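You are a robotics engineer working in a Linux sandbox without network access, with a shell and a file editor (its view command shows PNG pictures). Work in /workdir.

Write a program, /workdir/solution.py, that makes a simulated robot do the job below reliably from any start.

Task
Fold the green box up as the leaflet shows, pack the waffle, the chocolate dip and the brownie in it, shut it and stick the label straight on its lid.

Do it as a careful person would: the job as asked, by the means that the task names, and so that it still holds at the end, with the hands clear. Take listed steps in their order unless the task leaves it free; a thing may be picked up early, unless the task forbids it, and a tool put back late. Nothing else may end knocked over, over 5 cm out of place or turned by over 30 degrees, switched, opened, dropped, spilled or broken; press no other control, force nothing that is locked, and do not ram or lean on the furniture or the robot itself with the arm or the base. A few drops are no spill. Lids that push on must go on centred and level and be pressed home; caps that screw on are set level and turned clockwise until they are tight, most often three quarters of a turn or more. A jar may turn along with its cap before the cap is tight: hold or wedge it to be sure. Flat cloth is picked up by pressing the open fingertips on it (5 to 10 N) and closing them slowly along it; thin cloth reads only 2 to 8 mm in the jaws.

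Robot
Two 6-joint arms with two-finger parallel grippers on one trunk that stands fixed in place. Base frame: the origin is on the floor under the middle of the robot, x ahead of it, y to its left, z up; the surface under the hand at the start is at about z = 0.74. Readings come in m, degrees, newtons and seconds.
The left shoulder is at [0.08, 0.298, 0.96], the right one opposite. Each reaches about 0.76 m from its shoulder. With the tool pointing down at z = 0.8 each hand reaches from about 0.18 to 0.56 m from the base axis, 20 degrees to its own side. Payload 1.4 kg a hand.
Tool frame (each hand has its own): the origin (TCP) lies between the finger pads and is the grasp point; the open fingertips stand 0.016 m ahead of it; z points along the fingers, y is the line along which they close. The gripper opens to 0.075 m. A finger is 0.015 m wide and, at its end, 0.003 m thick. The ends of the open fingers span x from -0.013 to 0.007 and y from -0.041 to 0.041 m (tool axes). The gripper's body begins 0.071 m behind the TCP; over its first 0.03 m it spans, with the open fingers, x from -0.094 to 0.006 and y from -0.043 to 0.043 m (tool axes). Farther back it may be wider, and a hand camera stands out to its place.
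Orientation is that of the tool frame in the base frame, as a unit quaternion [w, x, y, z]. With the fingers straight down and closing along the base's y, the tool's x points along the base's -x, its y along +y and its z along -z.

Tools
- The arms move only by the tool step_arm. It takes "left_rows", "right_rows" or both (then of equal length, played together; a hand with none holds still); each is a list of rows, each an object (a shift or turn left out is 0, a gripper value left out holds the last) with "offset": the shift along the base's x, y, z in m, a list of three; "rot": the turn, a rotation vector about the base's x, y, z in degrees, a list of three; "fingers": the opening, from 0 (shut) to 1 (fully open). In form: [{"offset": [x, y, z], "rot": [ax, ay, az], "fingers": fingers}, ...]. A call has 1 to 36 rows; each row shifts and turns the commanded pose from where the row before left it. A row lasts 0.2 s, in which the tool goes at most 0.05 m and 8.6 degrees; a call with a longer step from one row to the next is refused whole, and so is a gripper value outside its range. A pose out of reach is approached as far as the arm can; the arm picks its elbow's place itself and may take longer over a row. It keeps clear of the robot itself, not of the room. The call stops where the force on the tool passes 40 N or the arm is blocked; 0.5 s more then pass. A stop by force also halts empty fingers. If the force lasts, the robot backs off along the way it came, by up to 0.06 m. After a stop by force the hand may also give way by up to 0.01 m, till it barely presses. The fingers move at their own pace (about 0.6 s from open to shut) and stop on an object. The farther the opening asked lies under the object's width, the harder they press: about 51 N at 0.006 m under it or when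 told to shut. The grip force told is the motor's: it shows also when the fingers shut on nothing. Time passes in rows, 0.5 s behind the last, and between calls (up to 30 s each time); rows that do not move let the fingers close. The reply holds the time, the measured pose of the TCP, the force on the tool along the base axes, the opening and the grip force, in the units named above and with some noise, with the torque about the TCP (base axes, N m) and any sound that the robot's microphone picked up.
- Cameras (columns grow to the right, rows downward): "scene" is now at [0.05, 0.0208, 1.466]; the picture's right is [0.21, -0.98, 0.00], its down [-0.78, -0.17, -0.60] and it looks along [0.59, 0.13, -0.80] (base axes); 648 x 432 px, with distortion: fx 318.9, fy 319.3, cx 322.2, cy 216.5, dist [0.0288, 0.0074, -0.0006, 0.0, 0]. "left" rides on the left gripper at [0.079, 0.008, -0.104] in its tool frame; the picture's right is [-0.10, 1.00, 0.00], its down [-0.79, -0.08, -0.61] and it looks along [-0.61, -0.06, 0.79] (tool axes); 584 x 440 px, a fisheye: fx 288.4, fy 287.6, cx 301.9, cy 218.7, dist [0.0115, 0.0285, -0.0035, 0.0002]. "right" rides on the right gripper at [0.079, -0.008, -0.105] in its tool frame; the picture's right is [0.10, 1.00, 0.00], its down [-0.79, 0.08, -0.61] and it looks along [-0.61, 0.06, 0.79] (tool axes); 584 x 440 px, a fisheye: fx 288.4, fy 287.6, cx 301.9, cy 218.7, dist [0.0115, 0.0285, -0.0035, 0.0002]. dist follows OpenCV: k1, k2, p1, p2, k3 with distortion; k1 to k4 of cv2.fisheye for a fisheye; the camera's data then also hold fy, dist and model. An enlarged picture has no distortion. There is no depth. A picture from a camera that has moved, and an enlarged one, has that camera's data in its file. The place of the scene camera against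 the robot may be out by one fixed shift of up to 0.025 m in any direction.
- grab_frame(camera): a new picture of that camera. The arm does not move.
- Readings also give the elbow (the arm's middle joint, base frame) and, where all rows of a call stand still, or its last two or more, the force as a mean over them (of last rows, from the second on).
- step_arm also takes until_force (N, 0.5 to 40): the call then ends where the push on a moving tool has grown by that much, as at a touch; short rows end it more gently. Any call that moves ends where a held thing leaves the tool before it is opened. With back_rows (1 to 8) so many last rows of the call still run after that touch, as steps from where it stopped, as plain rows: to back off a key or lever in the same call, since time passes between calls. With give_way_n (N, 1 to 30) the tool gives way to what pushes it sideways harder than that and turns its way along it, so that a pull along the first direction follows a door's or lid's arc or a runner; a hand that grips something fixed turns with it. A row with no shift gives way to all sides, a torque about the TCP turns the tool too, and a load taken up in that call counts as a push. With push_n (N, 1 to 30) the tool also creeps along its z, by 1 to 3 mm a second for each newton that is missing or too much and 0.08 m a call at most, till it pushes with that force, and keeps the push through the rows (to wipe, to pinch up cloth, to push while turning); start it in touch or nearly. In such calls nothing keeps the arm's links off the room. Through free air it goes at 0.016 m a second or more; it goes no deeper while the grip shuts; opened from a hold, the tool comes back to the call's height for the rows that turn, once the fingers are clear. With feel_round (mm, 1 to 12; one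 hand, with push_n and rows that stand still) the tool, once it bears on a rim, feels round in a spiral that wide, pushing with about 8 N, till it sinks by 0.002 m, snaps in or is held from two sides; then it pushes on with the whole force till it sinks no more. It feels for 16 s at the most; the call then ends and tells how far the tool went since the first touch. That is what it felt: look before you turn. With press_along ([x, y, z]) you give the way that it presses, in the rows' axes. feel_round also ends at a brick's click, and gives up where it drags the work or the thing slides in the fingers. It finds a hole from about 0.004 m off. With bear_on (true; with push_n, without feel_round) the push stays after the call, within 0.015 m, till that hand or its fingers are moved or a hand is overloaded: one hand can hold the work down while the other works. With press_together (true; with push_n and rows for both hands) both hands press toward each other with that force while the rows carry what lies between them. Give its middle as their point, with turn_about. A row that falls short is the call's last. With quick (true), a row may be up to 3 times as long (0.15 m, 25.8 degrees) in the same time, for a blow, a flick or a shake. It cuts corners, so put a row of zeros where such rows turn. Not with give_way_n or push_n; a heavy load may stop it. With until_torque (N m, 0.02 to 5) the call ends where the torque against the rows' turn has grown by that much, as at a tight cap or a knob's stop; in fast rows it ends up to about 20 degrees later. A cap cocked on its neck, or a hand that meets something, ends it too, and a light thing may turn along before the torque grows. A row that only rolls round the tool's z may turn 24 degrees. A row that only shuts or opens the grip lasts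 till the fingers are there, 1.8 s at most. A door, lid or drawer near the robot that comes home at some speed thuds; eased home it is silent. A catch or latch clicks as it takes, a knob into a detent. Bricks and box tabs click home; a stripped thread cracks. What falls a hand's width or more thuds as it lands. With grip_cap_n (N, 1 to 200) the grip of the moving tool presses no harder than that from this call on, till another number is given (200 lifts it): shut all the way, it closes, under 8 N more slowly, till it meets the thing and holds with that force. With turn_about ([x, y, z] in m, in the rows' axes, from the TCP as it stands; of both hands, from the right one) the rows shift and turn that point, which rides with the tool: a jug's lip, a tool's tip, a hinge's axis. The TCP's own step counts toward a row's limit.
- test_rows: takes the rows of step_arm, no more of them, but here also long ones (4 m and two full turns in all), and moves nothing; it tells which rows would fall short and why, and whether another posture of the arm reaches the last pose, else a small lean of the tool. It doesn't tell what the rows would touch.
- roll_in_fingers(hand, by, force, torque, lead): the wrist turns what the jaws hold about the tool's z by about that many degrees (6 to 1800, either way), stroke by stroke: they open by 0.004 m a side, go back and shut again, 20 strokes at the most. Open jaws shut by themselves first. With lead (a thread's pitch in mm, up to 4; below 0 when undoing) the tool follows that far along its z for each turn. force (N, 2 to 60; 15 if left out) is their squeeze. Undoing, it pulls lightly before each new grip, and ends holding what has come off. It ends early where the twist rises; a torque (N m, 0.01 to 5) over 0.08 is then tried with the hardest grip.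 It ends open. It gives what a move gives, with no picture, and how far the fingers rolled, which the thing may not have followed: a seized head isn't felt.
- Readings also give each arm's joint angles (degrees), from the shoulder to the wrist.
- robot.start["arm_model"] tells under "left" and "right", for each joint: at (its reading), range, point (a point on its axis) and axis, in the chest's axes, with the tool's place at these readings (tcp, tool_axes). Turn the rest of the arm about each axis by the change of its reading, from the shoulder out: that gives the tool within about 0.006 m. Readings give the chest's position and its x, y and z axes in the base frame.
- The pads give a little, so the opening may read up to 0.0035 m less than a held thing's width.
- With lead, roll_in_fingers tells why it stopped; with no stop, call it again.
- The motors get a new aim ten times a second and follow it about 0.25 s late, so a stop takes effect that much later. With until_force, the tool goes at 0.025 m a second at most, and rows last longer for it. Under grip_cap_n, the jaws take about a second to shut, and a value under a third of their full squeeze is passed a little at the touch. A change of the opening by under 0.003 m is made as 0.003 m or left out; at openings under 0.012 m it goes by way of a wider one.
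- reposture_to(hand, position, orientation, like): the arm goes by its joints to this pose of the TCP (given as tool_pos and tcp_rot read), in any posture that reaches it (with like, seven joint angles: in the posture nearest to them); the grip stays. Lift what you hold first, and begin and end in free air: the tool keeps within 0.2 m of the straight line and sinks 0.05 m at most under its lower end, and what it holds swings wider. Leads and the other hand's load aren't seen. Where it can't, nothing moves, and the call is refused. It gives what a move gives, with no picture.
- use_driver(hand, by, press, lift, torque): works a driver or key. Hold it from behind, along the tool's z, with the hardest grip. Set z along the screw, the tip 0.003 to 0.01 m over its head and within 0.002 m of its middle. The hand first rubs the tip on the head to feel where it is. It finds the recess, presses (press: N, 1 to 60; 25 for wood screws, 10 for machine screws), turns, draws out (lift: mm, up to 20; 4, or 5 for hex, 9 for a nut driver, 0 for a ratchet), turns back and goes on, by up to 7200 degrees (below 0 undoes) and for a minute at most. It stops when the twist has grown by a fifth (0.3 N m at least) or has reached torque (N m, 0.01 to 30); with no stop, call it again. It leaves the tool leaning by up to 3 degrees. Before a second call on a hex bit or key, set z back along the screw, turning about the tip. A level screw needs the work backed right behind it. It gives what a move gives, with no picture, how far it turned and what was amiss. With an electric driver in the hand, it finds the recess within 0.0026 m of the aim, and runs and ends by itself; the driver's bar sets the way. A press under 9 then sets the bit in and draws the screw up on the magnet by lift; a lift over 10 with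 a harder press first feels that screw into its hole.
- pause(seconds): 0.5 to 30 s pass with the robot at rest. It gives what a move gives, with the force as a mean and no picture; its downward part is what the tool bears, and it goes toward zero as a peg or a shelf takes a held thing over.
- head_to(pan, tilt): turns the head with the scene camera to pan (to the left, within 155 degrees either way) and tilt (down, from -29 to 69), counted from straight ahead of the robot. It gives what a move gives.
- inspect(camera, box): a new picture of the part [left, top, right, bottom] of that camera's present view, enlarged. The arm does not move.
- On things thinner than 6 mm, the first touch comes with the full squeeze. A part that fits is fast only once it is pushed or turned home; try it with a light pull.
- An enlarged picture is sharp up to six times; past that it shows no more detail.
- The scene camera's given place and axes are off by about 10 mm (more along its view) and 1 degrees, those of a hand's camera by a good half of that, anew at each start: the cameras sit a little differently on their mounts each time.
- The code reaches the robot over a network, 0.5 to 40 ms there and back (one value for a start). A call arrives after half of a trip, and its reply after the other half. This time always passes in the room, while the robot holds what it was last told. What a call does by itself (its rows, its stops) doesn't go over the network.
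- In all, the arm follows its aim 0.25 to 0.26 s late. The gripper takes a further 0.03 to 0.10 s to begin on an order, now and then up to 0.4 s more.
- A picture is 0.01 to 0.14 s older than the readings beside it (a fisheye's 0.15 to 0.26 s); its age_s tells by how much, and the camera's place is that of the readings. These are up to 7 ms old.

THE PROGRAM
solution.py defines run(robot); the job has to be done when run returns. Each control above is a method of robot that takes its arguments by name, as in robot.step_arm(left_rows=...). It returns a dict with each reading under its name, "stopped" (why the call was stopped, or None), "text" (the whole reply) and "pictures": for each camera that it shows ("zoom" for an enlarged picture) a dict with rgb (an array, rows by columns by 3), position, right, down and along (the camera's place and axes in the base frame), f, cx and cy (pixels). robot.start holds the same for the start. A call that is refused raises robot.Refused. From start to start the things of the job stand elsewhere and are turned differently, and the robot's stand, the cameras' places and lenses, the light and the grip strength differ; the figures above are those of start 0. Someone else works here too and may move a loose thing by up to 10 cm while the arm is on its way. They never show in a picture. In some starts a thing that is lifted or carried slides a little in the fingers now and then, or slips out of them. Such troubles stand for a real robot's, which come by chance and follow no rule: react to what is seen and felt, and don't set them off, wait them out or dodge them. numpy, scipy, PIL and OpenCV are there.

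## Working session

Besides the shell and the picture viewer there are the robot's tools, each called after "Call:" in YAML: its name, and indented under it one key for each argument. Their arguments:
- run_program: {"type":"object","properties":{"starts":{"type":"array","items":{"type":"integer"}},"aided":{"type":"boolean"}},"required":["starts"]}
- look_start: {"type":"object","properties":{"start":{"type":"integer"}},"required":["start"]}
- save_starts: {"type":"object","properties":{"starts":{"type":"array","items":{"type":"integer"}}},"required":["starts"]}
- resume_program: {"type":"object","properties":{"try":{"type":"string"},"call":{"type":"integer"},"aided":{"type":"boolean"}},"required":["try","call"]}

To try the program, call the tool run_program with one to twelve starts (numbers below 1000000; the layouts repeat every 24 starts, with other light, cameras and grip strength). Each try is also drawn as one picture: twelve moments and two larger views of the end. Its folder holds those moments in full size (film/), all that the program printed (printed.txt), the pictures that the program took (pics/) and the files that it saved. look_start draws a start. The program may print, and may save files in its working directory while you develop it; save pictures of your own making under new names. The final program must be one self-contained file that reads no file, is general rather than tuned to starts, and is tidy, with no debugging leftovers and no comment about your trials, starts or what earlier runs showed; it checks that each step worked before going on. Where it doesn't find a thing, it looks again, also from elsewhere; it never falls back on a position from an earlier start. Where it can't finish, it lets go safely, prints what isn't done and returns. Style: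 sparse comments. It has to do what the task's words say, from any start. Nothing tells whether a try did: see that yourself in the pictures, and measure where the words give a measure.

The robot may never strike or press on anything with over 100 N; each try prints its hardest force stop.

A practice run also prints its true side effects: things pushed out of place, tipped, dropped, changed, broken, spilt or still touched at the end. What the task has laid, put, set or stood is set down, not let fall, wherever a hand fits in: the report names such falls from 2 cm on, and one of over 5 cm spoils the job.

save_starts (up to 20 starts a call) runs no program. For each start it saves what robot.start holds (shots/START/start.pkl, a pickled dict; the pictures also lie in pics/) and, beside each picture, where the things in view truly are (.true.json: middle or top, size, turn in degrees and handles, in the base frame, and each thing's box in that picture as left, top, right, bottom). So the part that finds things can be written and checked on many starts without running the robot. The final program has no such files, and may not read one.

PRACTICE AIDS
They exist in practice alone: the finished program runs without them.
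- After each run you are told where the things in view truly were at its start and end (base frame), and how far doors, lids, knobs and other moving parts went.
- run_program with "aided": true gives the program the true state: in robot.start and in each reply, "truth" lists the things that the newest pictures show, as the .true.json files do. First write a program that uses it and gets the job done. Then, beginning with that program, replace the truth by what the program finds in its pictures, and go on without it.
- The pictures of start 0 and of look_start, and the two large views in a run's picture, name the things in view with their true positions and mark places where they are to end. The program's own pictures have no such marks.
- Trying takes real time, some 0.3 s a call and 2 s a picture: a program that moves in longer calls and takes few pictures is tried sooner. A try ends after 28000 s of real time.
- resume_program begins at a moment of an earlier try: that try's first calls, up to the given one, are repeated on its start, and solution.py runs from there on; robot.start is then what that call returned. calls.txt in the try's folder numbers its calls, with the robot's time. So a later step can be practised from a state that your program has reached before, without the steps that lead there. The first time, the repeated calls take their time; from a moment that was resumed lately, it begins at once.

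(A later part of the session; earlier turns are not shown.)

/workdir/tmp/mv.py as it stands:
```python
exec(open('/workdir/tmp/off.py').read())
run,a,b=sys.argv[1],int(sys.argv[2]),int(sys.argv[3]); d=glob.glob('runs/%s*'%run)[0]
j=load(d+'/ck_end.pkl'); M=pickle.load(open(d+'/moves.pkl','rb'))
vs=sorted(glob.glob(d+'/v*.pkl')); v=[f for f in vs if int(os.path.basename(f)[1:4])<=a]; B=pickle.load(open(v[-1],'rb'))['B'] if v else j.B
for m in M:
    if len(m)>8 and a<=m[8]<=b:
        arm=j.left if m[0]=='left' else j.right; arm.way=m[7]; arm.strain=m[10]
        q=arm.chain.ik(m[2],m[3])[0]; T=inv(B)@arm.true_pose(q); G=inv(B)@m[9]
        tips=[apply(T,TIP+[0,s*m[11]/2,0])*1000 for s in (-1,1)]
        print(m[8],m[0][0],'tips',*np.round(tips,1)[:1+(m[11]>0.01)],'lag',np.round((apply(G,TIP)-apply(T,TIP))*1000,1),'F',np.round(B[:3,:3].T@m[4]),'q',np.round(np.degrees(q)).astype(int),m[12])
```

```bash
cd /workdir; grep -c "left the tool" runs/084_start*/log.txt; grep -E "gripped" runs/084_start*/log.txt | sed -E 's/w\[.*l\[[^ ]* [^ ]* [^ ]* / /; s/tip \[[^]]*\]//' | cut -c1-140; grep -E "\] brownie" runs/084_start9/log.txt | cut -c1-260; diff src_bak_084/56_food.py src/56_food.py; diff src_bak_084/20_arm.py src/20_arm.py
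```

```text
runs/084_start0/log.txt:0
runs/084_start1/log.txt:0
runs/084_start11/log.txt:0
runs/084_start4/log.txt:0
runs/084_start8/log.txt:0
runs/084_start9/log.txt:8
runs/084_start0/log.txt:[58] gripped waffle  l  err [ 1.1 -1.2 -0. ] F [-0.  3. -0.] g3.7 w48
runs/084_start0/log.txt:[59] gripped up  l  err [ 1.4  0.3 -3.3] F [ 1.  0. -2.] g4.0 w48
runs/084_start0/log.txt:[114] gripped chocolate dip  l  err [-0.3 -0.2  0.4] F [0. 0. 0.] g6.8 w51
runs/084_start0/log.txt:[115] gripped up  l  err [ 0.5 -0.7 -3.9] F [ 0.  1. -3.] g6.6 w51
runs/084_start1/log.txt:[62] gripped waffle  l  err [1.  0.  0.9] F [-4.  0.  0.] g4.1 w48
runs/084_start1/log.txt:[63] gripped up  l  err [ 0.9  0.2 -1.6] F [ 0.  0. -2.] g4.1 w48
runs/084_start1/log.txt:[124] gripped chocolate dip  l  err [ 0.1 -0.2  0.3] F [ 1. -0.  0.] g6.7 w51
runs/084_start1/log.txt:[125] gripped up  l  err [-1.6  1.1 -0.8] F [-2. -0. -2.] g7.2 w51
runs/084_start1/log.txt:[185] gripped brownie  l  err [-0.9  0.6  1.6] F [ 0. -0.  0.] g3.2 w39
runs/084_start1/log.txt:[186] gripped up  l  err [-1.5  0.7 -0.4] F [ 0.  1. -2.] g2.9 w39
runs/084_start11/log.txt:[60] gripped waffle  l  err [ 0.8 -1.1  1.6] F [-1. -1. -0.] g5.1 w48
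runs/084_start11/log.txt:[61] gripped up  l  err [ 0.7 -2.5 -9.2] F [ 1.  2. -2.] g4.7 w48
runs/084_start11/log.txt:[121] gripped chocolate dip  l  err [ 0.1  0.7 -0.5] F [1. 3. 0.] g5.7 w51
runs/084_start11/log.txt:[122] gripped up  l  err [ 0.3  1.1 -2. ] F [-1.  1. -2.] g6.5 w51
runs/084_start11/log.txt:[184] gripped brownie  l  err [1.3 1.2 1.5] F [-0.  0. -1.] g4.6 w38
runs/084_start11/log.txt:[185] gripped up  l  err [ 1.1  1.  -0.1] F [ 0. -0. -3.] g4.6 w38
runs/084_start4/log.txt:[57] gripped waffle  l  err [0.6 0.9 1. ] F [3. 3. 0.] g4.3 w48
runs/084_start4/log.txt:[58] gripped up  l  err [-1.4 -0.9 -6.2] F [-0.  0. -2.] g4.1 w48
runs/084_start4/log.txt:[120] gripped chocolate dip  l  err [1.9 2.2 1.7] F [-1. -2.  2.] g7.5 w51
runs/084_start4/log.txt:[121] gripped up  l  err [ 1.7  2.1 -1.7] F [ 0. -1. -3.] g8.0 w51
runs/084_start4/log.txt:[181] gripped brownie  l  err [1.  1.7 1.1] F [ 1. -0.  1.] g5.2 w55
runs/084_start4/log.txt:[182] gripped up  l  err [-2.  -0.4 -2.8] F [ 1.  0. -2.] g4.9 w55
runs/084_start9/log.txt:[47] gripped up  l  err [ 1.2  4.9 14.9] F [-1. -2.  1.] g0.1 w75
runs/084_start9/log.txt:[61] gripped chocolate dip  l  err [-2.1 -3.7 -2.3] F [ 1. -1.  2.] g6.4 w51
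runs/084_start9/log.txt:[62] gripped up  l  err [-1.  -1.7 -5.3] F [-1.  1. -2.] g6.5 w51
runs/084_start9/log.txt:[122] gripped brownie  l  err [ 0.2 -1.4 -0.4] F [-1.  3. -0.] g5.0 w37
runs/084_start9/log.txt:[123] gripped up  l  err [ 1.4  0.5 -1.2] F [-1.  0. -3.] g5.3 w37
[174] brownie 0.04 38.0/3.6>38.0/4.0 36.8/5.4>36.8/5.8 38.0/3.4>38.0/3.7 39.2/3.3>39.2/2.6 36.8/5.4>36.8/5.1 38.0/3.6>38.0/4.1 38.0/3.4>38.0/4.1 36.8/4.9>36.8/5.1 36.8/4.9>36.8/5.6 39.2/3.2>39.2/3.1 36.8/5.2>36.8/5.4 37.2/7.0>36.8/5.3 38.0/3.4>38.0/4.2 37.2/6.
3a4,5
> # The jaws are not told to shut any farther than to this part of the food's width.
> YIELD = {"waffle": 0.875, "chocolate dip": 0.96, "brownie": 0.875}
73c75
<         self.grip(arm, 0.0, grip_cap_n=GENTLE)
---
>         self.grip(arm, span(name, G) * YIELD[name] / OPEN, grip_cap_n=GENTLE)
75c77
<         if -0.017 < arm.width - span(name, G) < 0.006:
---
>         if arm.squeeze > 0.8 and arm.width < span(name, G) + 0.006:
84c86
<         arm, width = self.left, self.left.width
---
>         arm = self.left
88c90
<             if arm.width < width - 0.008 or np.linalg.norm(arm.lag) > 0.015:
---
>             if arm.squeeze < 0.5 or np.linalg.norm(arm.lag) > 0.015:
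98c100
<             if arm.width > span(name, G) - 0.02:
---
>             if arm.squeeze > 0.5:
63c63
<         self.width = reply[self.hand + "_grip_width"]
---
>         self.width, self.squeeze = reply[self.hand + "_grip_width"], reply[self.hand + "_grasp_force"]
```

```bash
cd /workdir; python3 tmp/mv.py 085_start67 73 112 | cut -c1-110 | grep " l "; python3 tmp/mv.py 085_start68 48 58 | cut -c1-110
```

```text
73 l tips [-352.1  -35.    25.4] [-423.   -11.    24.4] lag [-4.9  4.4  5.8] F [-3.  5. -1.] q [  0  68  44  5
74 l tips [-356.5  -32.8   25.6] [-428.3  -11.5   24.8] lag [-0.1  3.5  5.5] F [ 0.  0. -1.] q [  0  68  43  4
75 l tips [-360.6  -27.3   33.1] [-432.3   -5.6   33.8] lag [ 4.  -2.1 -2.8] F [ 1. -1. -2.] q [  0  69  41  5
76 l tips [-358.3  -27.8   33.1] [-429.8   -5.3   33.5] lag [ 1.6 -2.1 -2.6] F [-3.  5. -0.] q [  0  68  42  5
77 l tips [-355.2  -32.5   26. ] [-426.6   -9.9   25.4] lag [-1.6  2.6  5. ] F [-4.  6. -1.] q [  0  68  43  5
78 l tips [-357.   -29.3   14.5] [-428.4   -6.7   14.8] lag [ 0.2 -0.6 -6. ] F [-0. -1.  3.] q [  0  69  44  4
79 l tips [-356.6  -29.7    7.9] [-428.    -7.1    8. ] lag [-0.1 -0.2  0.7] F [ 1. -2.  1.] q [  0  70  45  4
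80 l tips [-356.9  -29.2   -0.1] [-428.3   -6.5    0.3] lag [ 0.1 -0.7 -0.4] F [0. 0. 2.] q [  0  70  46  44  
81 l tips [-356.2  -31.     1. ] [-427.7   -8.5    0.8] lag [-0.5  1.2  2.2] F [ 1. -2. -0.] q [  0  70  46  4
82 l tips [-358.5  -27.     7.2] [-429.9   -4.4    7.8] lag [ 1.8 -2.9 -4.4] F [ 3. -5.  0.] q [  0  70  44  4
83 l tips [-357.6  -28.     6.8] [-429.    -5.4    7. ] lag [ 0.8 -1.9 -3.8] F [-0.  0.  1.] q [  0  70  44  4
84 l tips [-356.   -30.9    1.7] [-427.4   -8.2    1.5] lag [-0.7  0.9  1.5] F [-0. -0.  1.] q [  0  70  45  4
85 l tips [-356.2  -30.3    2. ] [-427.6   -7.7    1.9] lag [-0.5  0.4  1.1] F [ 3. -5.  0.] q [  0  70  45  4
86 l tips [-369.7  -25.2    5.3] [-416.4  -10.3    5.3] lag [ 0.6 -0.8 -2.2] F [0. 0. 0.] q [  0  70  44  46  
87 l tips [-368.6  -24.9    5.1] [-415.3   -9.9    5.1] lag [-0.5 -1.2 -2. ] F [ 3. -4.  1.] q [  0  70  45  4
88 l tips [-356.7  -28.9    5.6] [-428.1   -6.2    5.5] lag [-0.  -1.  -2.5] F [-1.  1.  0.] q [  0  70  45  4
89 l tips [-354.7  -30.5   45.2] [-426.1   -7.7   44.4] lag [-2.   0.5  8.3] F [-2.  4. -3.] q [  0  68  39  5
90 l tips [-357.1 -428.8  231.8] [-401.2 -489.4  231.7] lag [-1.9 -0.2  0.5] F [-3.  0.  0.] q [-41   5  97  8
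93 l tips [-344.5  -28.7   47.9] [-415.6   -5.1   47.7] lag [-3.1 -0.7 -3.1] F [-1.  0.  1.] q [  1  66  42  5
95 l tips [-356.5  -30.9   29.7] [-428.    -8.8   28.9] lag [-2.7  3.7  1.4] F [ 3. -6.  0.] q [  0  70  39  5
96 l tips [-363.1  -23.    36.7] [-434.5   -0.5   38. ] lag [ 3.8 -4.5 -6.6] F [ 5. -6.  1.] q [  0  70  37  5
97 l tips [-360.3  -25.3   32.7] [-431.5   -2.2   33. ] lag [ 0.9 -2.4 -2.2] F [-2.  4. -0.] q [  0  70  38  5
98 l tips [-357.8  -28.9   27.8] [-429.1   -5.9   27.3] lag [-1.6  1.2  3.1] F [-2.  6.  0.] q [  0  70  39  5
99 l tips [-358.9  -27.4   28.4] [-430.1   -4.3   28.3] lag [-0.5 -0.3  2.4] F [ 1. -1. -1.] q [  0  70  39  5
100 l tips [-358.6  -27.6   12. ] [-429.9   -4.6   11.8] lag [-0.7 -0.1 -3.2] F [0. 0. 1.] q [  0  71  41  49 
101 l tips [-358.6  -28.     6.7] [-429.9   -5.     6.3] lag [-0.7  0.3  2.2] F [ 0. -0.  2.] q [  0  72  41  
102 l tips [-357.2  -30.4    1.5] [-428.4   -7.4    0.8] lag [-2.2  2.8  7.6] F [-1.  3. -0.] q [  0  72  42  
103 l tips [-358.6  -28.4    7.3] [-429.9   -5.3    6.8] lag [-0.7  0.7  1.7] F [ 2. -2. -0.] q [  0  72  41  
104 l tips [-358.7  -29.4    7.1] [-430.    -6.4    6.7] lag [-0.7  1.7  1.8] F [-1.  5. -1.] q [  0  72  41  
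105 l tips [-359.6  -28.2    1. ] [-430.9   -5.3    1.2] lag [ 0.2  0.6 -1.4] F [-1.  0.  2.] q [  0  72  43  
106 l tips [-359.9  -28.8    2.4] [-431.3   -6.1    2.6] lag [0.6 1.3 1.6] F [ 1. -0. -2.] q [  0  72  42  47 
107 l tips [-361.2  -26.6    6.4] [-432.5   -3.8    6.8] lag [ 1.8 -0.9 -2.5] F [ 2. -2.  0.] q [ -1  72  41  
108 l tips [-359.   -29.9    3.8] [-430.4   -7.1    3.6] lag [-0.3  2.4  0.4] F [ 1. -2.  1.] q [  0  72  42  
109 l tips [-359.8  -27.8    6.5] [-431.1   -5.     6.3] lag [ 0.4  0.2 -2.3] F [ 4. -7.  1.] q [ -1  72  41  
110 l tips [-358.8  -28.     2.8] [-430.1   -5.     2.8] lag [-0.6  0.4  1.3] F [0. 1. 0.] q [  0  72  42  47 
111 l tips [-370.8  -24.2    0.1] [-416.9   -9.3   -0.1] lag [-1.2  0.5  4.1] F [ 4. -6.  1.] q [  0  72  42  
112 l tips [-369.9  -26.3   21.5] [-416.   -11.4   20.5] lag [-2.   2.7 13.1] F [ 1.  1. -2.] q [  0  72  37  
48 l tips [-286.5    8.6   26. ] [-326.8  -54.9   26.4] lag [-3.2  1.9  1.2] F [0. 0. 1.] q [-13  38 101  43  
49 l tips [-289.2   11.    26.8] [-329.4  -52.6   26.7] lag [-0.6 -0.4  0.7] F [ 1.  1. -1.] q [-13  38 101  4
50 l tips [-288.5    6.7    3.5] [-328.7  -56.8    3.8] lag [-1.3  3.9  1.8] F [-0. -1.  1.] q [-13  41 102  3
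51 l tips [-290.2   11.1    5. ] [-330.4  -52.4    4.8] lag [ 0.4 -0.5  0.5] F [ 2. -3.  1.] q [-13  41 102  3
52 l tips [-289.6    8.6   -2.1] [-329.6  -54.6   -2. ] lag [-0.3  1.8 -1.5] F [1. 1. 4.] q [-13  42 102  38  
53 l tips [-289.5    8.6   -0.8] [-329.7  -55.    -0.8] lag [-0.3  2.   1.7] F [-1.  2. -1.] q [-13  42 102  3
54 l tips [-291.1    9.9    0.3] [-331.2  -53.8    0.4] lag [1.3 0.7 0.6] F [-1.  2. -2.] q [-13  41 102  38  
55 l tips [-290.7    9.4    1. ] [-331.   -54.1    1.2] lag [ 0.9  1.1 -0.1] F [ 0. -1. -1.] q [-13  41 102  3
56 l tips [-300.8   -5.3    2.1] [-321.6  -38.     2.2] lag [ 1.3  0.4 -1.2] F [-1. -0. -1.] q [-13  41 102  3
57 l tips [-300.3   -5.1    2. ] [-321.3  -38.2    2.1] lag [ 0.9  0.4 -1.1] F [ 1. -1. -1.] q [-13  41 102  3
57 r tips [ 534.5 -169.6  227.8] [ 465.8 -139.   230.7] lag [-0.7 -0.8  1.2] F [ 0. -0. -1.] q [-41   4  98  7
58 l tips [-300.5   -3.1   28. ] [-321.5  -36.2   28.1] lag [ 1.1 -1.6  2.9] F [-0.  1. -3.] q [-13  38 100  4
```

```bash
cd /workdir; cat src/70_lid.py; for s in 65 67 68 72; do echo "== $s"; sed -n '/== fold_wings/,$p' runs/085_start$s/log.txt | grep -vE "CKPT|TEXT|route" | cut -c1-200 | head -22; done
```

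```text
# ---------------------------------------------------------------- shutting the lid

CLASP = 0.034


class Shutter(Folder):
    def hold_side(self, arm, v=-22, z=45):
        if arm.load.any():
            return
        self.approach(arm, self.at((arm.side * 99.5, v, z), (0, tan(42), -1)), 0.42, clear=0.1)
        self.grip(arm, 0.0, grip_cap_n=35)
        self.play({arm: [arm.T] * 4}, loads={arm: [0, 0, -16]})
        self.look()

    def swing_wing(self, arm):
        """Pinches a wing and turns it about its crease, which puts no load on the lid's hinge."""
        s, name = arm.side, "wing" + "LR"[arm.side > 0]

        def pinch(w):
            return self.on_panel(name, {**self.angles, name: w}, (s * 121, 196, -0.8), (-s * tan(55), -1, 0), (s, 0, 0))

        first = self.angles[name]
        self.approach(arm, pinch(first) @ pose(mm(0, 0, -50)), 0.45, clear=0.19, tolerance=None)
        self.go({arm: pinch(first)}, step=0.012, tolerance=0.002)
        self.grip(arm, 0.0, grip_cap_n=35)
        self.trace("pinched", arm)
        self.go({arm: [pinch(w) for w in np.linspace(first, 105, 8)[1:]]}, turn=5)
        self.trace("swung", arm)
        self.go({arm: [pinch(w) for w in (90, 75, 60)]})
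        self.grip(arm, 0.45, grip_cap_n=200)
        self.go({arm: arm.goal @ pose(mm(0, 0, -55))})

    def squeeze_wing(self, arm):
        """One finger pushes the wing past square; the jaws then press it flat on the lid."""
        s, holder, width = arm.side, self.other(arm), 0.068
        hold = holder.load.copy()
        lid = dict(self.angles)

        def jaws(u, ahead=-4):
            return self.on_panel("lid", lid, (s * u, 196, ahead), (-s * tan(55), -1, 0), (s, 0, 0))

        self.approach(arm, jaws(150), width / OPEN, clear=0.19, tolerance=0.002)
        for u, newtons in ((105, 1.5), (68, 2.5)):
            push = self.force(-s * newtons, 0, 0)
            self.go({arm: jaws(u)}, step=0.008, loads={arm: push, holder: hold - 0.5 * push})
        self.trace("past", arm)
        self.go({arm: jaws(66, 4)}, step=0.004, loads={arm: np.zeros(3), holder: hold})
        self.grip(arm, 0.012 / OPEN, grip_cap_n=200)
        self.trace("squeezed", arm)
        self.grip(arm, 1.0)
        self.go({arm: [jaws(66, 32), jaws(150, 32)]}, step=0.012)

    def swing_tuck(self, arm):
        def pinch(w):
            return self.on_panel("tuck", {**self.angles, "tuck": w}, (arm.side * 50, 286, -0.8), (-arm.side * tan(50), -1, 0), (arm.side, 0, 0))

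        first = self.angles["tuck"]
        self.approach(arm, pinch(first) @ pose(mm(0, 0, -55)), 0.45, clear=0.2, tolerance=None)
        self.go({arm: pinch(first)}, step=0.012, tolerance=0.002)
        self.grip(arm, 0.0, grip_cap_n=35)
        self.trace("pinched", arm)
        self.go({arm: [pinch(w) for w in np.linspace(first, 83, 8)[1:]]}, turn=5, loads={arm: self.force(0, 1, -2)})
        self.bear({arm: self.force(0, -0.5, -3)}, 2)
        self.trace("swung", arm)

    def astride(self, arm, lid, depth, roll, width, off=0):
        """Jaws across the lid's end, the rear fingertip on the lid; roll tips the hand back from the lid's plane."""
        s = arm.side
        hand = rx(-roll) @ np.array([[-s * tan(35), -1, 0], [s, 0, 0]]).T
        T = self.on_panel("lid", {**self.angles, "lid": lid}, (s * 20, 249.1 - depth, -CARD * 1000 - off), *hand.T)
        return T @ pose([0, width / 2 * np.sign(T[:3, 1] @ self.force(0, -1, -0.5)), 0])

    def clasp_lid(self, arm):
        """Takes the bent tuck flap over from the other hand, pushes it down and squeezes it toward the lid."""
        other, width = self.other(arm), 0.062
        lid = np.degrees((61.6 - 37 - 1000 * apply(inv(self.B) @ other.T, TIP)[1]) / 119.4) + 1.57 * (90 - self.angles["back"])
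        lid = min(lid, self.angles["lid"] + 2)

        def clasp(depth, width, off):
            path = line(arm.goal, self.astride(arm, lid, depth, 0, width, off), 0.004)
            self.play({arm: path + path[-1:]}, width / OPEN)
            self.insist(arm, 0.005, 16)
            self.trace("clasped %s" % np.round(self.B[:3, :3].T @ arm.load, 1), arm)
            return arm.lag[2] > -0.01

        self.approach(arm, self.astride(arm, lid, -15, 0, width, 16), width / OPEN, clear=0.25, tolerance=0.002)
        self.go({arm: self.astride(arm, lid, -2, 0, width, 16)}, step=0.004)
        self.bear({arm: [0, 0, -4], other: np.zeros(3)}, 3)
        self.grip(other, 0.22, grip_cap_n=200)
        self.go({other: [shifted(other.goal, self.force(other.side * u, v, z) / 1000) for u, v, z in ((20, -18, 0), (35, -35, 5), (80, -35, 30))]})
        self.trace("handed", arm)
        for _ in range(3):
            if clasp(9, width, 16) and clasp(19, 0.055, 9):
                break
            # The rear finger stands on the lid's edge.
            lid -= 4
            self.go({arm: [self.astride(arm, lid + k, -6, 0, width, 16) for k in (4, 0, 0)]}, step=0.005, loads={arm: [0, 0, -3]})
        if not (arm.lag[2] > -0.01 and clasp(22, 0.044, 2) and clasp(24, CLASP, 0)):
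            raise Stopped("the jaws have not got over the tuck flap")

    def lower_lid(self, arm):
        """Swings the clasped lid down, then rolls the hand over the rear fingertip so that the flap opens inside the box."""
        width = CLASP
        for lid, newtons in ((15, 6), (30, 4.5), (45, 2.5), (64, 1)):
            self.go({arm: self.astride(arm, lid, 24, 0, width)}, turn=4, loads={arm: [0, 0, -newtons]})
            self.trace("lid %d" % lid, arm)
            if np.linalg.norm(arm.lag) > 0.035:
                raise Stopped("the lid is caught")
        for lid, roll, wider, newtons in ((69, 20, 0.04, 3), (72, 42, 0.046, 4), (77, 70, 0.05, 5), (88, 88, 0.04, 7)):
            path = line(arm.goal, self.astride(arm, lid, 22, roll, wider), 0.005, 4)
            self.play({arm: path}, np.linspace(width, wider, len(path) + 1)[1:] / OPEN, {arm: [0, 0, -newtons]})
            width = wider
            self.trace("roll %d" % lid, arm)
        self.let_go(arm, 0.06)

    def press_lid(self, arm):
        def tip(lid):
            return self.at(self.spot("lid", (arm.side * 30, 228, -1.6), lid=lid, back=90), (-arm.side * 0.3, 0.15, -1))

        first = min(self.angles["lid"], 88)
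        self.approach(arm, raised(tip(first), 0.008), 0.0, clear=0.16, tolerance=0.002)
        self.go({arm: [tip(lid) for lid in np.linspace(first, 91, 4)]}, step=0.005, loads={arm: [0, 0, -2]})
        self.bear({arm: [0, 0, -12]})
        self.trace("pressed", arm)
        self.let_go(arm, 0.06)
== 65
[688] == fold_wings cpu 61
[695] look  [482, 30] -65   681/31 
[703] look  [441, 24] -89   808/67 
[707] pinched box [0.444, 0.021, 0.741] -89 tilt 0 | F=89 feL=90 beL=90 oL=90 tL=83 iL=97 wL=-1 beR=90 tR=88 r tip [120.5  61.6 133.5] err [-0.5 -0.8 -0.9] F [ 1. -5.  0.] g35.4 w2
[708] swung box [0.444, 0.021, 0.741] -89 tilt 0 | F=89 feL=90 beL=90 oL=90 tL=83 iL=97 tR=88 iR=92 wR=102 r tip [ 85.3  33.6 133.6] err [-0.2  0.  -0.8] F [ 3. -2. -0.] g35.1 w2
[713] look wingR [439, 24] -88  wR=54  809/33 
[716] past box [0.444, 0.021, 0.742] -89 tilt 0 | F=89 lid=-2 feL=90 beL=90 oL=90 tL=83 iL=97 tR=88 wR=130 r tip [ 61.7  57.5 131.5] err [-6.3 -8.1 -2.9] F [ 2. -4. -0.] g0.2 w68
[718] squeezed box [0.444, 0.021, 0.742] -89 tilt 0 | F=89 feL=90 beL=90 oL=90 tL=83 iL=97 tR=88 wR=162 r tip [ 67.1  55.9 127.2] err [ 1.1 -1.7 -7.2] F [0. 2. 0.] g1.2 w13
[722] look wingR [439, 24] -88  wR=93  581/255 
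[727] look  [440, 21] -88  wR=93  847/301 
[734] look  [438, 22] -88  wR=93/87  523/283 
[739] pinched box [0.443, 0.019, 0.742] -89 tilt 0 | F=90 beL=90 tL=82 wL=1 feR=90 beR=90 oR=90 tR=88 iR=92 wR=87 l tip [-120.3   63.   131.7] err [ 0.7  0.6 -2.7] F [-2.  3.  0.] g36.0 w2
[740] swung box [0.442, 0.019, 0.742] -88 tilt 0 | F=90 tL=82 wL=104 feR=90 beR=90 oR=90 tR=88 iR=92 wR=87 l tip [-85.4  34.4 131. ] err [ 0.1  0.8 -3.4] F [-3.  0. -1.] g35.6 w2
[745] look wingL [436, 23] -87  wL=54 wR=93/87  604/150 
[750] past box [0.441, 0.02, 0.742] -88 tilt 0 | lid=-2 tL=82 wL=129 feR=90 beR=90 oR=90 tR=88 iR=92 wR=87 l tip [-62.8  56.6 131.9] err [ 5.2 -9.  -2.5] F [-1. -0. -1.] g0.2 w68
[752] squeezed box [0.441, 0.02, 0.742] -88 tilt 0 | F=90 lid=1 tL=82 wL=165 feR=90 beR=90 oR=90 tR=88 iR=92 wR=87 l tip [-67.1  57.1 128.2] err [-1.1 -0.5 -6.2] F [ 0.  3. -2.] g1.6 w11
[756] look wingL [437, 22] -87  wL=89 wR=93/87  433/282 BAD
[758] look wingL [437, 22] -87  wL=89 wR=93/87  423/292 BAD
[761] look wingL [437, 22] -87  wL=89 wR=93/87  427/288 BAD
[762] TROUBLE the box can't be made out ['    ~~~~~~~~~~^^^^^^^^^^^^^^^^^^^^^^^^^^^^^^^^^^^^^^^^^^^^^^^^^^^^^', '    self.look(crease)', '  File "solution.py", line 1357, in look']
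[763] end box [0.441, 0.02, 0.741] -88 tilt 0 | F=90 B=90 iL=97 feR=90 beR=90 oR=90 tR=88 iR=92 wR=87 
[763] things w[473, 29, 752],-88,t0 c[423, -24, 753],80,t4 b[421, 53, 751],92,t0 l[484, -410, 815],-121,t0
== 67
[604] == fold_wings cpu 73
[610] look  [471, 31] -66   614/52 
[615] look  [439, 24] -90   796/59 
[621] pinched box [0.441, 0.029, 0.742] -90 tilt 0 | F=89 feL=90 beL=90 oL=90 tL=82 iL=99 wL=-1 beR=90 tR=86 wR=-1 r tip [120.3  62.3 135.1] err [-0.7 -1.2  0.7] F [ 0. -1.  0.] g33.6 w2
[622] swung box [0.441, 0.029, 0.741] -90 tilt 0 | F=89 lid=-1 feL=90 beL=90 oL=90 tL=82 iL=99 tR=86 iR=94 wR=102 r tip [ 86.2  35.2 134.9] err [0.7 0.5 0.1] F [ 2. -2.  1.] g33.7 w2
[627] look wingR [439, 24] -91  wR=54  703/83 
[633] past box [0.441, 0.029, 0.742] -91 tilt 0 | F=89 lid=-2 feL=90 beL=90 oL=90 tL=82 iL=99 tR=86 wR=131 r tip [ 62.2  61.5 135.4] err [-5.8 -5.2  1. ] F [ 2. -6. -0.] g0.7 w68
[635] squeezed box [0.441, 0.029, 0.742] -91 tilt 0 | F=90 feL=90 beL=90 oL=90 tL=82 iL=98 beR=90 tR=86 wR=162 r tip [ 68.2  56.5 125.6] err [ 2.2 -2.2 -8.8] F [ 0.  3. -1.] g1.2 w12
[639] look wingR [440, 25] -90  wR=89  436/306 BAD
[641] look wingR [439, 25] -90  wR=89  456/297 BAD
[644] look wingR [439, 25] -90  wR=89  442/311 BAD
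[645] TROUBLE the box can't be made out ['    ~~~~~~~~~~^^^^^^^^^^^^^^^^^^^^^^^^^^^^^^^^^^^^^^^^^^^^^^^^^^^^^', '    self.look(crease)', '  File "solution.py", line 1357, in look']
[646] end box [0.441, 0.029, 0.741] -91 tilt 0 | F=90 B=90 feL=90 beL=90 oL=90 tL=82 iL=98 wL=-1 iR=94 
[646] things w[474, 37, 752],91,t0 c[425, -13, 753],66,t4 b[424, 63, 751],92,t0 l[522, -446, 815],-98,t0
== 68
[589] == fold_wings cpu 58
[595] look  [471, 24] -71   645/45 
[599] look  [438, 20] -89   744/45 
[603] pinched box [0.439, 0.025, 0.741] -89 tilt 0 | F=89 feL=90 beL=90 oL=90 tL=82 iL=98 beR=90 tR=87 r tip [121.3  62.7 134.8] err [0.3 0.3 0.4] F [ 1. -4.  2.] g34.3 w2
[604] swung box [0.44, 0.025, 0.741] -89 tilt 0 | F=89 lid=1 feL=90 beL=90 oL=90 tL=82 iL=98 tR=87 wR=104 r tip [ 86.8  33.5 133.5] err [ 1.3 -0.1 -0.9] F [ 3. -3.  0.] g34.4 w2
[609] look wingR [438, 20] -90  wR=54  516/239 
[616] past box [0.44, 0.025, 0.742] -89 tilt 0 | F=90 lid=-2 feL=90 beL=90 oL=90 tL=82 iL=98 tR=87 wR=131 r tip [ 61.9  60.6 137. ] err [-6.1 -5.   2.6] F [ 2. -5. -1.] g0.3 w68
[618] squeezed box [0.44, 0.025, 0.742] -89 tilt 0 | F=90 lid=1 feL=90 beL=90 oL=90 tL=82 iL=98 tR=87 wR=162 r tip [ 67.1  55.7 128.4] err [ 1.1 -1.9 -6. ] F [-1.  5.  0.] g1.6 w12
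[622] look wingR [439, 20] -90  wR=88  468/252 
[627] look  [439, 19] -89  wR=88  730/435 
[633] look  [439, 20] -89  wR=88/85  523/302 
[638] pinched box [0.44, 0.027, 0.742] -89 tilt 0 | F=90 beL=90 tL=82 feR=90 beR=90 oR=90 tR=87 iR=93 wR=85 l tip [-120.9   60.3  131. ] err [ 0.1 -2.1 -3.4] F [0. 1. 0.] g34.5 w2
[639] swung box [0.439, 0.027, 0.741] -89 tilt 0 | F=90 tL=82 wL=103 feR=90 beR=90 oR=90 tR=87 iR=93 wR=85 l tip [-86.5  34.5 134. ] err [-0.9  0.9 -0.4] F [-2. -1.  0.] g34.5 w2
[644] look wingL [437, 21] -89  wL=54 wR=88/85  716/62 
[650] past box [0.439, 0.028, 0.742] -88 tilt 0 | lid=-2 tL=82 wL=128 feR=90 beR=90 oR=90 tR=87 iR=93 wR=85 l tip [-64.4  56.3 131. ] err [ 3.6 -9.3 -3.4] F [-2.  2.  0.] g0.6 w68
[652] squeezed box [0.439, 0.028, 0.742] -88 tilt 0 | F=90 tL=82 wL=166 feR=90 beR=90 oR=90 tR=87 iR=93 wR=85 l tip [-67.9  56.7 128.7] err [-1.9 -0.9 -5.7] F [-1.  4. -1.] g1.6 w10
[656] look wingL [438, 21] -89  wL=92 wR=88/85  446/291 BAD
[658] look wingL [438, 20] -89  wL=91 wR=88/85  449/288 BAD
[661] look wingL [438, 21] -89  wL=91 wR=88/85  437/300 BAD
[662] TROUBLE the box can't be made out ['    ~~~~~~~~~~^^^^^^^^^^^^^^^^^^^^^^^^^^^^^^^^^^^^^^^^^^^^^^^^^^^^^', '    self.look(crease)', '  File "solution.py", line 1357, in look']
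[663] end box [0.439, 0.028, 0.741] -88 tilt 0 | F=90 B=90 iL=97 feR=90 beR=90 oR=90 tR=87 iR=93 wR=85 
[663] things w[470, 36, 752],-88,t0 c[418, -16, 751],-45,t0 b[422, 60, 751],92,t0 l[425, -359, 815],-114,t0
== 72
[500] == fold_wings cpu 50
[506] look  [469, 23] -67 ERR[-4, 0, -1]  624/68 
[514] look  [442, 19] -90 ERR[-4, 0, 0]  738/137 
[520] pinched box [0.448, 0.015, 0.741] -90 tilt 0 | F=89 feL=90 beL=90 oL=90 tL=81 iL=99 beR=90 tR=86 r tip [122.4  63.4 133.1] err [ 1.4  0.8 -1.3] F [-1. -3.  0.] g31.1 w2
[521] swung box [0.448, 0.015, 0.741] -90 tilt 0 | F=89 lid=1 feL=90 beL=90 oL=90 tL=81 iL=99 tR=86 wR=104 r tip [ 85.5  35.1 135.2] err [-0.   1.3  0.8] F [ 3. -1.  1.] g31.2 w2
[526] look wingR [444, 19] -90  wR=58  422/399 BAD
[528] look wingR [436, 19] -90 ERR[-10, 1, -1] wR=53  529/380 BAD
[531] look wingR [436, 20] -90 ERR[-10, 1, 0] wR=53  513/397 BAD
[532] trying the box can't be made out
[537] look wingR [444, 19] -90  wR=58  420/401 BAD
[539] look wingR [436, 19] -90 ERR[-10, 1, 0] wR=52  532/376 BAD
[542] look wingR [437, 19] -89 ERR[-8, 1, 1] wR=54  579/321 
[546] past box [0.449, 0.015, 0.742] -90 tilt 0 | F=90 lid=-1 feL=90 beL=90 oL=90 tL=81 iL=99 tR=86 wR=126 r tip [ 62.9  57.2 132.2] err [-5.1 -8.6 -2.2] F [ 2. -4. -0.] g0.3 w68
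[549] squeezed box [0.451, 0.015, 0.742] -89 tilt 0 | F=90 lid=-3 feL=90 beL=90 oL=90 tL=81 iL=99 beR=90 tR=86 wR=110 r tip [ 65.4  52.9 126.2] err [-0.6 -4.9 -8.2] F [-3.  4.  1.] g49.7 w57
[553] look wingR [432, 19] -88 ERR[-16, 1, 0] wR=64  466/491 BAD
[555] look wingR [442, 19] -89 ERR[-6, 0, 0] lid=3 wR=66  555/372 BAD
[558] look wingR [443, 19] -89 ERR[-5, 0, 0] lid=3 wR=66  574/352 
[561] past box [0.451, 0.015, 0.741] -89 tilt 0 | F=90 lid=-3 feL=90 beL=90 oL=90 tL=81 iL=99 tR=86 wR=120 r tip [ 59.1  53.6 136.6] err [-8.9 -8.6  2.1] F [ 1. -5.  1.] g0.5 w68
[563] squeezed box [0.451, 0.015, 0.741] -89 tilt 0 | F=90 lid=3 tuck=1 feL=90 beL=90 oL=90 tL=82 iL=99 tR=86 wR=19 r tip [ 64.   56.6 129.3] err [-2.   2.4 -4.8] F [-0.  1. -1.] g1.3 w10
[567] look wingR [442, 19] -88 ERR[-6, 1, 0] lid=3 wR=33  657/324 
[571] pinched box [0.451, 0.015, 0.742] -89 tilt 0 | F=90 feL=90 beL=90 oL=90 tL=82 iL=99 beR=90 tR=86 wR=34 r tip [117.   45.  134.8] err [0.4 2.  1.3] F [ 0. -1. -0.] g31.8 w2
[572] swung box [0.451, 0.015, 0.741] -89 tilt 0 | F=90 lid=3 tuck=1 feL=90 beL=90 oL=90 tL=82 iL=99 tR=86 wR=104 r tip [ 85.9  32.3 135. ] err [0.4 2.1 2.1] F [ 3. -1.  1.] g31.5 w2
```

```bash
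cd /workdir; cat src/35_see.py; cat tmp/d1.py tmp/rg.py
```

```text
# ---------------------------------------------------------------- seeing the box

def owner_map():
    """Which panel each square millimetre of the blank belongs to."""
    owners = np.full((640, 640), -1, np.int16)
    for k, (_, _, _, outline) in enumerate(PANELS.values()):
        cv2.fillPoly(owners, [np.round((outline[:, :2] * 1000 + 320) * 8).astype(np.int32)], k, shift=3)
    return owners


OWNERS = owner_map()
EDGE_BESIDE = OWNERS[tuple(np.round((EDGE_POINT + 0.002 * EDGE_OUT)[:, 1::-1] * 1000 + 320).astype(int).T)]

# How far inside the card's edge the green ends, in pixels: where the brown cut shows, and elsewhere.
INSET = 0.45, -0.3
SWING = {"fron": (0, 120), "fear": (-80, 132), "bear": (0, 132), "back": (0, 94), "lid": (-20, 92), "tuck": (0, 140),
         "wing": (-8, 132), "oute": (0, 96), "topL": (0, 100), "topR": (0, 100), "inne": (0, 112)}


def ridge_points(view, gx, gy, where, least):
    """Places, to a fraction of a pixel, and directions of the steepest slopes."""
    strength = np.hypot(gx, gy)
    y, x = np.nonzero(where & (strength > least))
    p, n, here = np.c_[x, y].astype(float), np.c_[gx[y, x], gy[y, x]] / strength[y, x, None], strength[y, x]
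    before, after = view.sample(strength, p - n), view.sample(strength, p + n)
    p = p + n * (0.5 * (before - after) / np.minimum(before - 2 * here + after, -1e-9))[:, None]
    return np.c_[p, n][(here >= before) & (here > after)]


def slopes(layer):
    return cv2.Sobel(layer, cv2.CV_32F, 1, 0) / 8, cv2.Sobel(layer, cv2.CV_32F, 0, 1) / 8


def balls_mask(view, centres, radii):
    mask = np.zeros(view.light.shape, np.uint8)
    depth = (centres - view.T[:3, 3]) @ view.T[:3, 2]
    for p, r in zip(view.project(centres[depth > 0.1]), (radii / depth)[depth > 0.1] * view.f[0]):
        cv2.circle(mask, tuple(int(v) for v in np.clip(p, -9999, 9999)), int(r), 1, -1)
    return mask


class Sighting:
    """Fits the box's place and its creases' angles to one picture; `hidden` marks where other things may cover it."""

    SPACE = np.array([1, 1, 6, 6])

    def __init__(self, view, hidden):
        self.view = view
        green = (view.greenness > 0.13).astype(np.uint8)
        covered = cv2.morphologyEx(hidden & (1 - green), cv2.MORPH_OPEN, square(7))
        self.free = 1 - cv2.dilate(covered, square(5))
        deep = cv2.erode(green, square(5))
        shades = ridge_points(view, *slopes(np.log(view.light + 8)), deep > 0, 0.055)
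        self.points = np.r_[ridge_points(view, *slopes(-np.clip(view.greenness, 0.03, 0.22)), self.free > deep, 0.022), shades, shades * [1, 1, -1, -1]]
        self.tree = cKDTree(self.points * self.SPACE)
        self.some = self.points[np.round(self.points[:, :2]).astype(int)[np.arange(len(self.points)), np.abs(self.points[:, 2:]).argmin(1)] % 3 == 0]
        self.evidence = (2.0 * cv2.morphologyEx(green, cv2.MORPH_CLOSE, square(5)) - 1).astype(np.float32)
        self.evidence = cv2.resize(self.evidence * (1 - covered), None, fx=0.5, fy=0.5, interpolation=cv2.INTER_AREA)

    def outline(self, B, angles, only=slice(None)):
        """The panels' poses, the camera's place in each, and points round the faces that are turned to it."""
        poses = np.array(list(panel_poses(B, angles).values()))
        eye = np.einsum("kji,kj->ki", poses[:, :3, :3], self.view.T[:3, 3] - poses[:, :3, 3])
        owner = EDGE_OWNER[only]
        local = EDGE_POINT[only] - np.outer(eye[owner, 2] < 0, [0, 0, CARD])
        return poses, eye, np.einsum("nij,nj->ni", poses[owner, :3, :3], local) + poses[owner, :3, 3]

    def silhouette(self, poses):
        mask = np.zeros(self.evidence.shape, np.uint8)
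        corners = self.view.project(np.concatenate([apply(T, panel[3]) for T, panel in zip(poses, PANELS.values())]))
        for polygon in np.split(np.clip(corners * 4 - 2, -9999, 9999).astype(np.int32), np.cumsum([len(p[3]) for p in PANELS.values()])[:-1]):
            cv2.fillPoly(mask, [polygon], 1, shift=3)
        return mask

    def edges(self, B, angles):
        """The box's edges that should show: their numbers, pixels with outward directions, and lengths; also the panels' poses."""
        poses, eye, P = self.outline(B, angles)
        i = np.nonzero(EDGE_CUT | (np.sum(poses[EDGE_OWNER, :3, 2] * poses[EDGE_BESIDE, :3, 2], 1) < 0.85))[0]
        local = (P[i] - poses[:, None, :3, 3]) @ poses[:, :3, :3] + [0, 0, CARD / 2]
        k, j = np.nonzero((local[..., 2] * eye[:, None, 2] < 0) & (np.abs(local[..., 2]) > CARD))
        A, C = local[k, j], eye[k]
        x, y = np.clip((A + (C - A) * (A[:, 2:] / (A[:, 2:] - C[:, 2:])))[:, :2] * 1000 + 320.5, 0, 639).astype(int).T
        i = np.delete(i, j[OWNERS[y, x] == k])
        sight = eye[EDGE_OWNER[i]] - EDGE_POINT[i]
        striped = EDGE_CUT[i] & (np.sum(sight * EDGE_OUT[i], 1) > 0)
        out = EDGE_OUT[i] - np.outer(np.sign(sight[:, 2]) * striped, [0, 0, 1])
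        p, along, out = self.view.project(P[i] + 0.001 * np.einsum("nij,cnj->cni", poses[EDGE_OWNER[i], :3, :3], [0 * out, EDGE_ALONG[i], out]))
        n = (along - p)[:, ::-1] * [-1, 1]
        length = np.linalg.norm(n, axis=1) + 1e-9
        n *= (np.sign(np.sum(n * (out - p), 1)) / length)[:, None]
        x, y = np.clip(p + 0.5, 0, self.view.size - 1).astype(int).T
        ok = self.view.within(p) & (self.free[y, x] > 0)
        return i[ok], np.c_[p - n * np.where(striped, *INSET)[:, None], n][ok], length[ok], poses

    def score(self, B, angles, blur):
        """How much of the picture's edges and green this shape explains, less what it would show and isn't there."""
        i, model, length, poses = self.edges(B, angles)
        if len(i) < 10:
            return -1e4
        missing = 1 - np.exp(-0.5 * (self.tree.query(model * self.SPACE, distance_upper_bound=4 * blur)[0] / (blur + 0.7)) ** 2)
        d, k = cKDTree(model * self.SPACE).query(self.some * self.SPACE, distance_upper_bound=3.5 + 2 * blur)
        seen, k = self.some[np.isfinite(d)], k[np.isfinite(d)]
        explained = np.exp(-0.5 * (np.sum((seen - model[k])[:, :2] * model[k, 2:], 1) / blur) ** 2)
        return (3 * explained.sum() - 5 * (missing * length) @ np.where(EDGE_CUT[i], 0.6, 0.15)
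                + 0.5 * cv2.sumElems(self.evidence * self.silhouette(poses))[0])

    def locate(self, B, angles, reach=40, turns=range(-18, 19, 3)):
        """The box's rough place, by its green alone."""
        best, padded = (-np.inf, B), np.pad(self.evidence, reach)
        for turn in turns:
            turned = slid(B, [0, 0, np.radians(turn)])
            match = cv2.matchTemplate(padded, self.silhouette(panel_poses(turned, angles).values()).astype(np.float32), cv2.TM_CCORR)
            _, most, _, spot = cv2.minMaxLoc(match)
            middle = self.view.project(B[:3, 3])
            a, b = self.view.on_plane([middle, middle + 2 * (np.array(spot) - reach)], TABLE)
            best = max(best, (most - abs(turn), shifted(turned, b - a)), key=lambda b: b[0])
        return best[1]

    def refine(self, B, angles, loose, reaches):
        """Draws the model's edges onto the picture's; `loose` tells for each crease by how much it may be off."""
        names, given = list(loose), np.array([angles[name] for name in loose])
        x, spread = np.zeros(3 + len(names)), np.r_[20, 20, 10, list(loose.values())]

        def shape(x):
            return slid(B, x[:3] * [0.001, 0.001, np.pi / 180]), {**angles, **dict(zip(names, given + x[3:]))}

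        for reach in reaches:
            i, model, length, _ = self.edges(*shape(x))
            d, k = self.tree.query(model * self.SPACE, distance_upper_bound=reach + 1.5)
            ok = np.isfinite(d)
            i, model, length = i[ok], model[ok], length[ok]
            error = np.sum((self.points[k[ok]] - model)[:, :2] * model[:, 2:], 1)
            now, *moved = (self.view.project(self.outline(*shape(x + dx), i)[2]) for dx in np.r_[[0 * x], 0.02 * np.eye(len(x))])
            J = np.clip(np.sum((moved - now) * model[:, 2:], -1).T / 0.02, -12, 12)
            weight = 0.3 * length * np.where(EDGE_CUT[i], 1, 0.5) / (1 + (2.5 * error / reach) ** 2)
            x += np.linalg.solve(J.T * weight @ J + np.diag(spread ** -2.0), J.T * weight @ error - x / spread ** 2)
        return shape(x)

    def search(self, B, angles, names, loose, trust=12):
        """The best angles for these creases, out of their whole swing; the present ones have a lead of `trust`."""
        steps = {1: [2 if names[0] == "back" else 4], 2: [6, 10], 3: [8, 14, 22]}[len(names)]
        tries = np.array([[angles[name] for name in names], *product(*(np.arange(*SWING[name[:4]], step) for name, step in zip(names, steps)))])
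        scores = np.array([self.score(B, {**angles, **dict(zip(names, row))}, 1.5 + len(names)) for row in tries])
        found = []
        for k in range(4):
            row = tries[scores.argmax() if k else 0]
            scores[(np.abs(tries - row) <= np.multiply(steps, 1.6 if k else 0.5)).all(1)] = -np.inf
            shape = self.refine(B, {**angles, **dict(zip(names, row))}, {name: 25 if name in names else loose[name] for name in loose}, (6, 4, 2.5))
            found.append((self.score(*shape, 1.2) + trust * (k == 0), shape))
        return max(found, key=lambda f: f[0])[1]

    def doubt(self, B, angles):
        """For each panel, the length of its cut edges that show in the picture and of those that fail to."""
        i, model, length, _ = self.edges(B, angles)
        there = self.tree.query(model * self.SPACE)[0] < 3
        return {name: [5 * length[EDGE_CUT[i] & (EDGE_OWNER[i] == k) & (there == t)].sum() for t in (True, False)] for k, name in enumerate(PANELS)}

    def follow(self, B, angles, groups, locked):
        """The shape nearest to this one. The creases in `groups` have been worked on; other bent ones may have given a little."""
        loose = {name: 3.0 for name in CREASES if name not in locked and (abs(angles[name]) > 6 or name in " ".join(groups))}
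        B, angles = self.refine(B, angles, {}, (8, 5, 3))
        for names in groups:
            B, angles = self.search(B, angles, names.split(), loose)
        B, angles = self.refine(B, angles, loose, (4, 2.5))
        for name in CREASES:
            there, missing = self.doubt(B, angles)[name]
            if name not in locked and not name.startswith(("top", "inner")) and missing > 15 + 0.4 * there:
                loose[name] = 3.0
                B, angles = self.search(B, angles, [name], loose, 40)
        return self.refine(B, angles, {name: 2.0 if name.startswith(("top", "inner")) else 6.0 for name in loose}, (2.5, 2))

    def fit(self, B, angles, groups, locked):
        """The box's place and angles, and the length of its edges that then show and that fail to."""
        best = self.follow(B, angles, groups, locked)
        changes = [{}] + [{names.split()[0]: w, "rocked": False} for names in groups[:1] for w in (25.0, 55.0, 88.0)]
        if not locked & {"outerL", "outerR"} and (angles["back"] > 6 or "back" in groups):
            changes.insert(1, {"back": 28.0 if "back" in groups else angles["back"], "rocked": not angles.get("rocked")})
        for guess in ({**angles, **change} for change in changes):
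            there, missing = np.sum(list(self.doubt(*best).values()), 0)
            if missing > 0.15 * there:
                best = max(best, self.follow(self.locate(B, guess), guess, groups, locked), key=lambda shape: self.score(*shape, 1.2))
        return *best, *np.sum(list(self.doubt(*best).values()), 0)
# draw recorded closed-loop looks: d1.py N RUN:call ...
NOMAIN=1
exec(open('/workdir/tmp/x1.py').read())
ims=[]
for a in sys.argv[2:]:
    v,d=getview(vfile(a)); j=Replay(); j.B,j.angles=d['before']; j.locked=d['locked']; j.arms=[StubArm(*x) for x in d['arms']]
    s=Sighting(v,j.hidden(v)); B,A=d['after']
    if os.environ.get('REDO'):
        t=time.time(); B,A,th,mi=s.fit(j.B,j.angles,d['groups'],j.locked); print(a,'%.1fs'%(time.time()-t),{n:round(w) for n,w in A.items() if abs(w)>2},round(th),round(mi))
    ims.append(draw(v,s,B,A,a))
tile(ims,int(sys.argv[1]),900,680)
# refit the recorded closed-loop looks of runs in sequence with the current code: rg.py RUN_startS [from to]
NOMAIN=1
exec(open('/workdir/tmp/x1.py').read())
if os.environ.get('INSET'): INSET=eval(os.environ['INSET'])
run=sys.argv[1]; a,b=map(int,sys.argv[2:4]) if len(sys.argv)>2 else (0,9999)
flat={'wingL','wingR','tuck'}; E=[]; A=None; t0=time.process_time()
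for f in sorted(glob.glob('runs/%s/v*.pkl'%run),key=lambda f:int(f[-7:-4])):
    d=pickle.load(open(f,'rb'))
    if d['tag']!='look': continue
    flat-={*' '.join(d['groups']).split()}
    if not a<=d['call']<=b: continue
    v,d=getview(f); j=Replay(); j.B,j.angles=d['before']; j.locked=d['locked']; j.arms=[StubArm(*x) for x in d['arms']]
    if A: j.angles={n:(90. if n in j.locked else A[n]) for n in A if n in CREASES}|{'rocked':A.get('rocked') and not j.locked}
    j.angles.update(dict.fromkeys(flat,0.))
    B,A,th,mi=Sighting(v,j.hidden(v)).fit(j.B,j.angles,d['groups'],j.locked|flat)
    T={n:d['truth'][k]['now'] for k,n in NAMES.items() if k in d['truth']}
    e=np.zeros(3)
    if 'green box' in d['truth']:
        Dev.truth=d['truth']; Bt=d['toff']@true_B(); e=np.r_[(B[:2,3]-Bt[:2,3])*1000,wrap(yaw_of(B)-yaw_of(Bt))]; E.append(e)
    bad=['%s=%.0f/%.0f'%(n,A[n],T[n]) for n in T if n not in j.locked and abs(A[n]-T[n])>(4 if n in ('front','back','lid') or n in ' '.join(d['groups']) else 9)]
    if bad or np.abs(e).max()>3.5: print(d['call'],d['groups'],np.round(e,1),*bad,'%.0f/%.0f'%(th,mi))
print(run,'rms',np.sqrt(np.mean(np.square(E),0)).round(2),'cpu %.0f'%(time.process_time()-t0),len(E))
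```

```bash
cd /workdir; export OMP_NUM_THREADS=1; python3 tmp/d1.py 2 085_start67:639 085_start65:756 085_start72:526 085_start68:609
```

```text
(no output)
```

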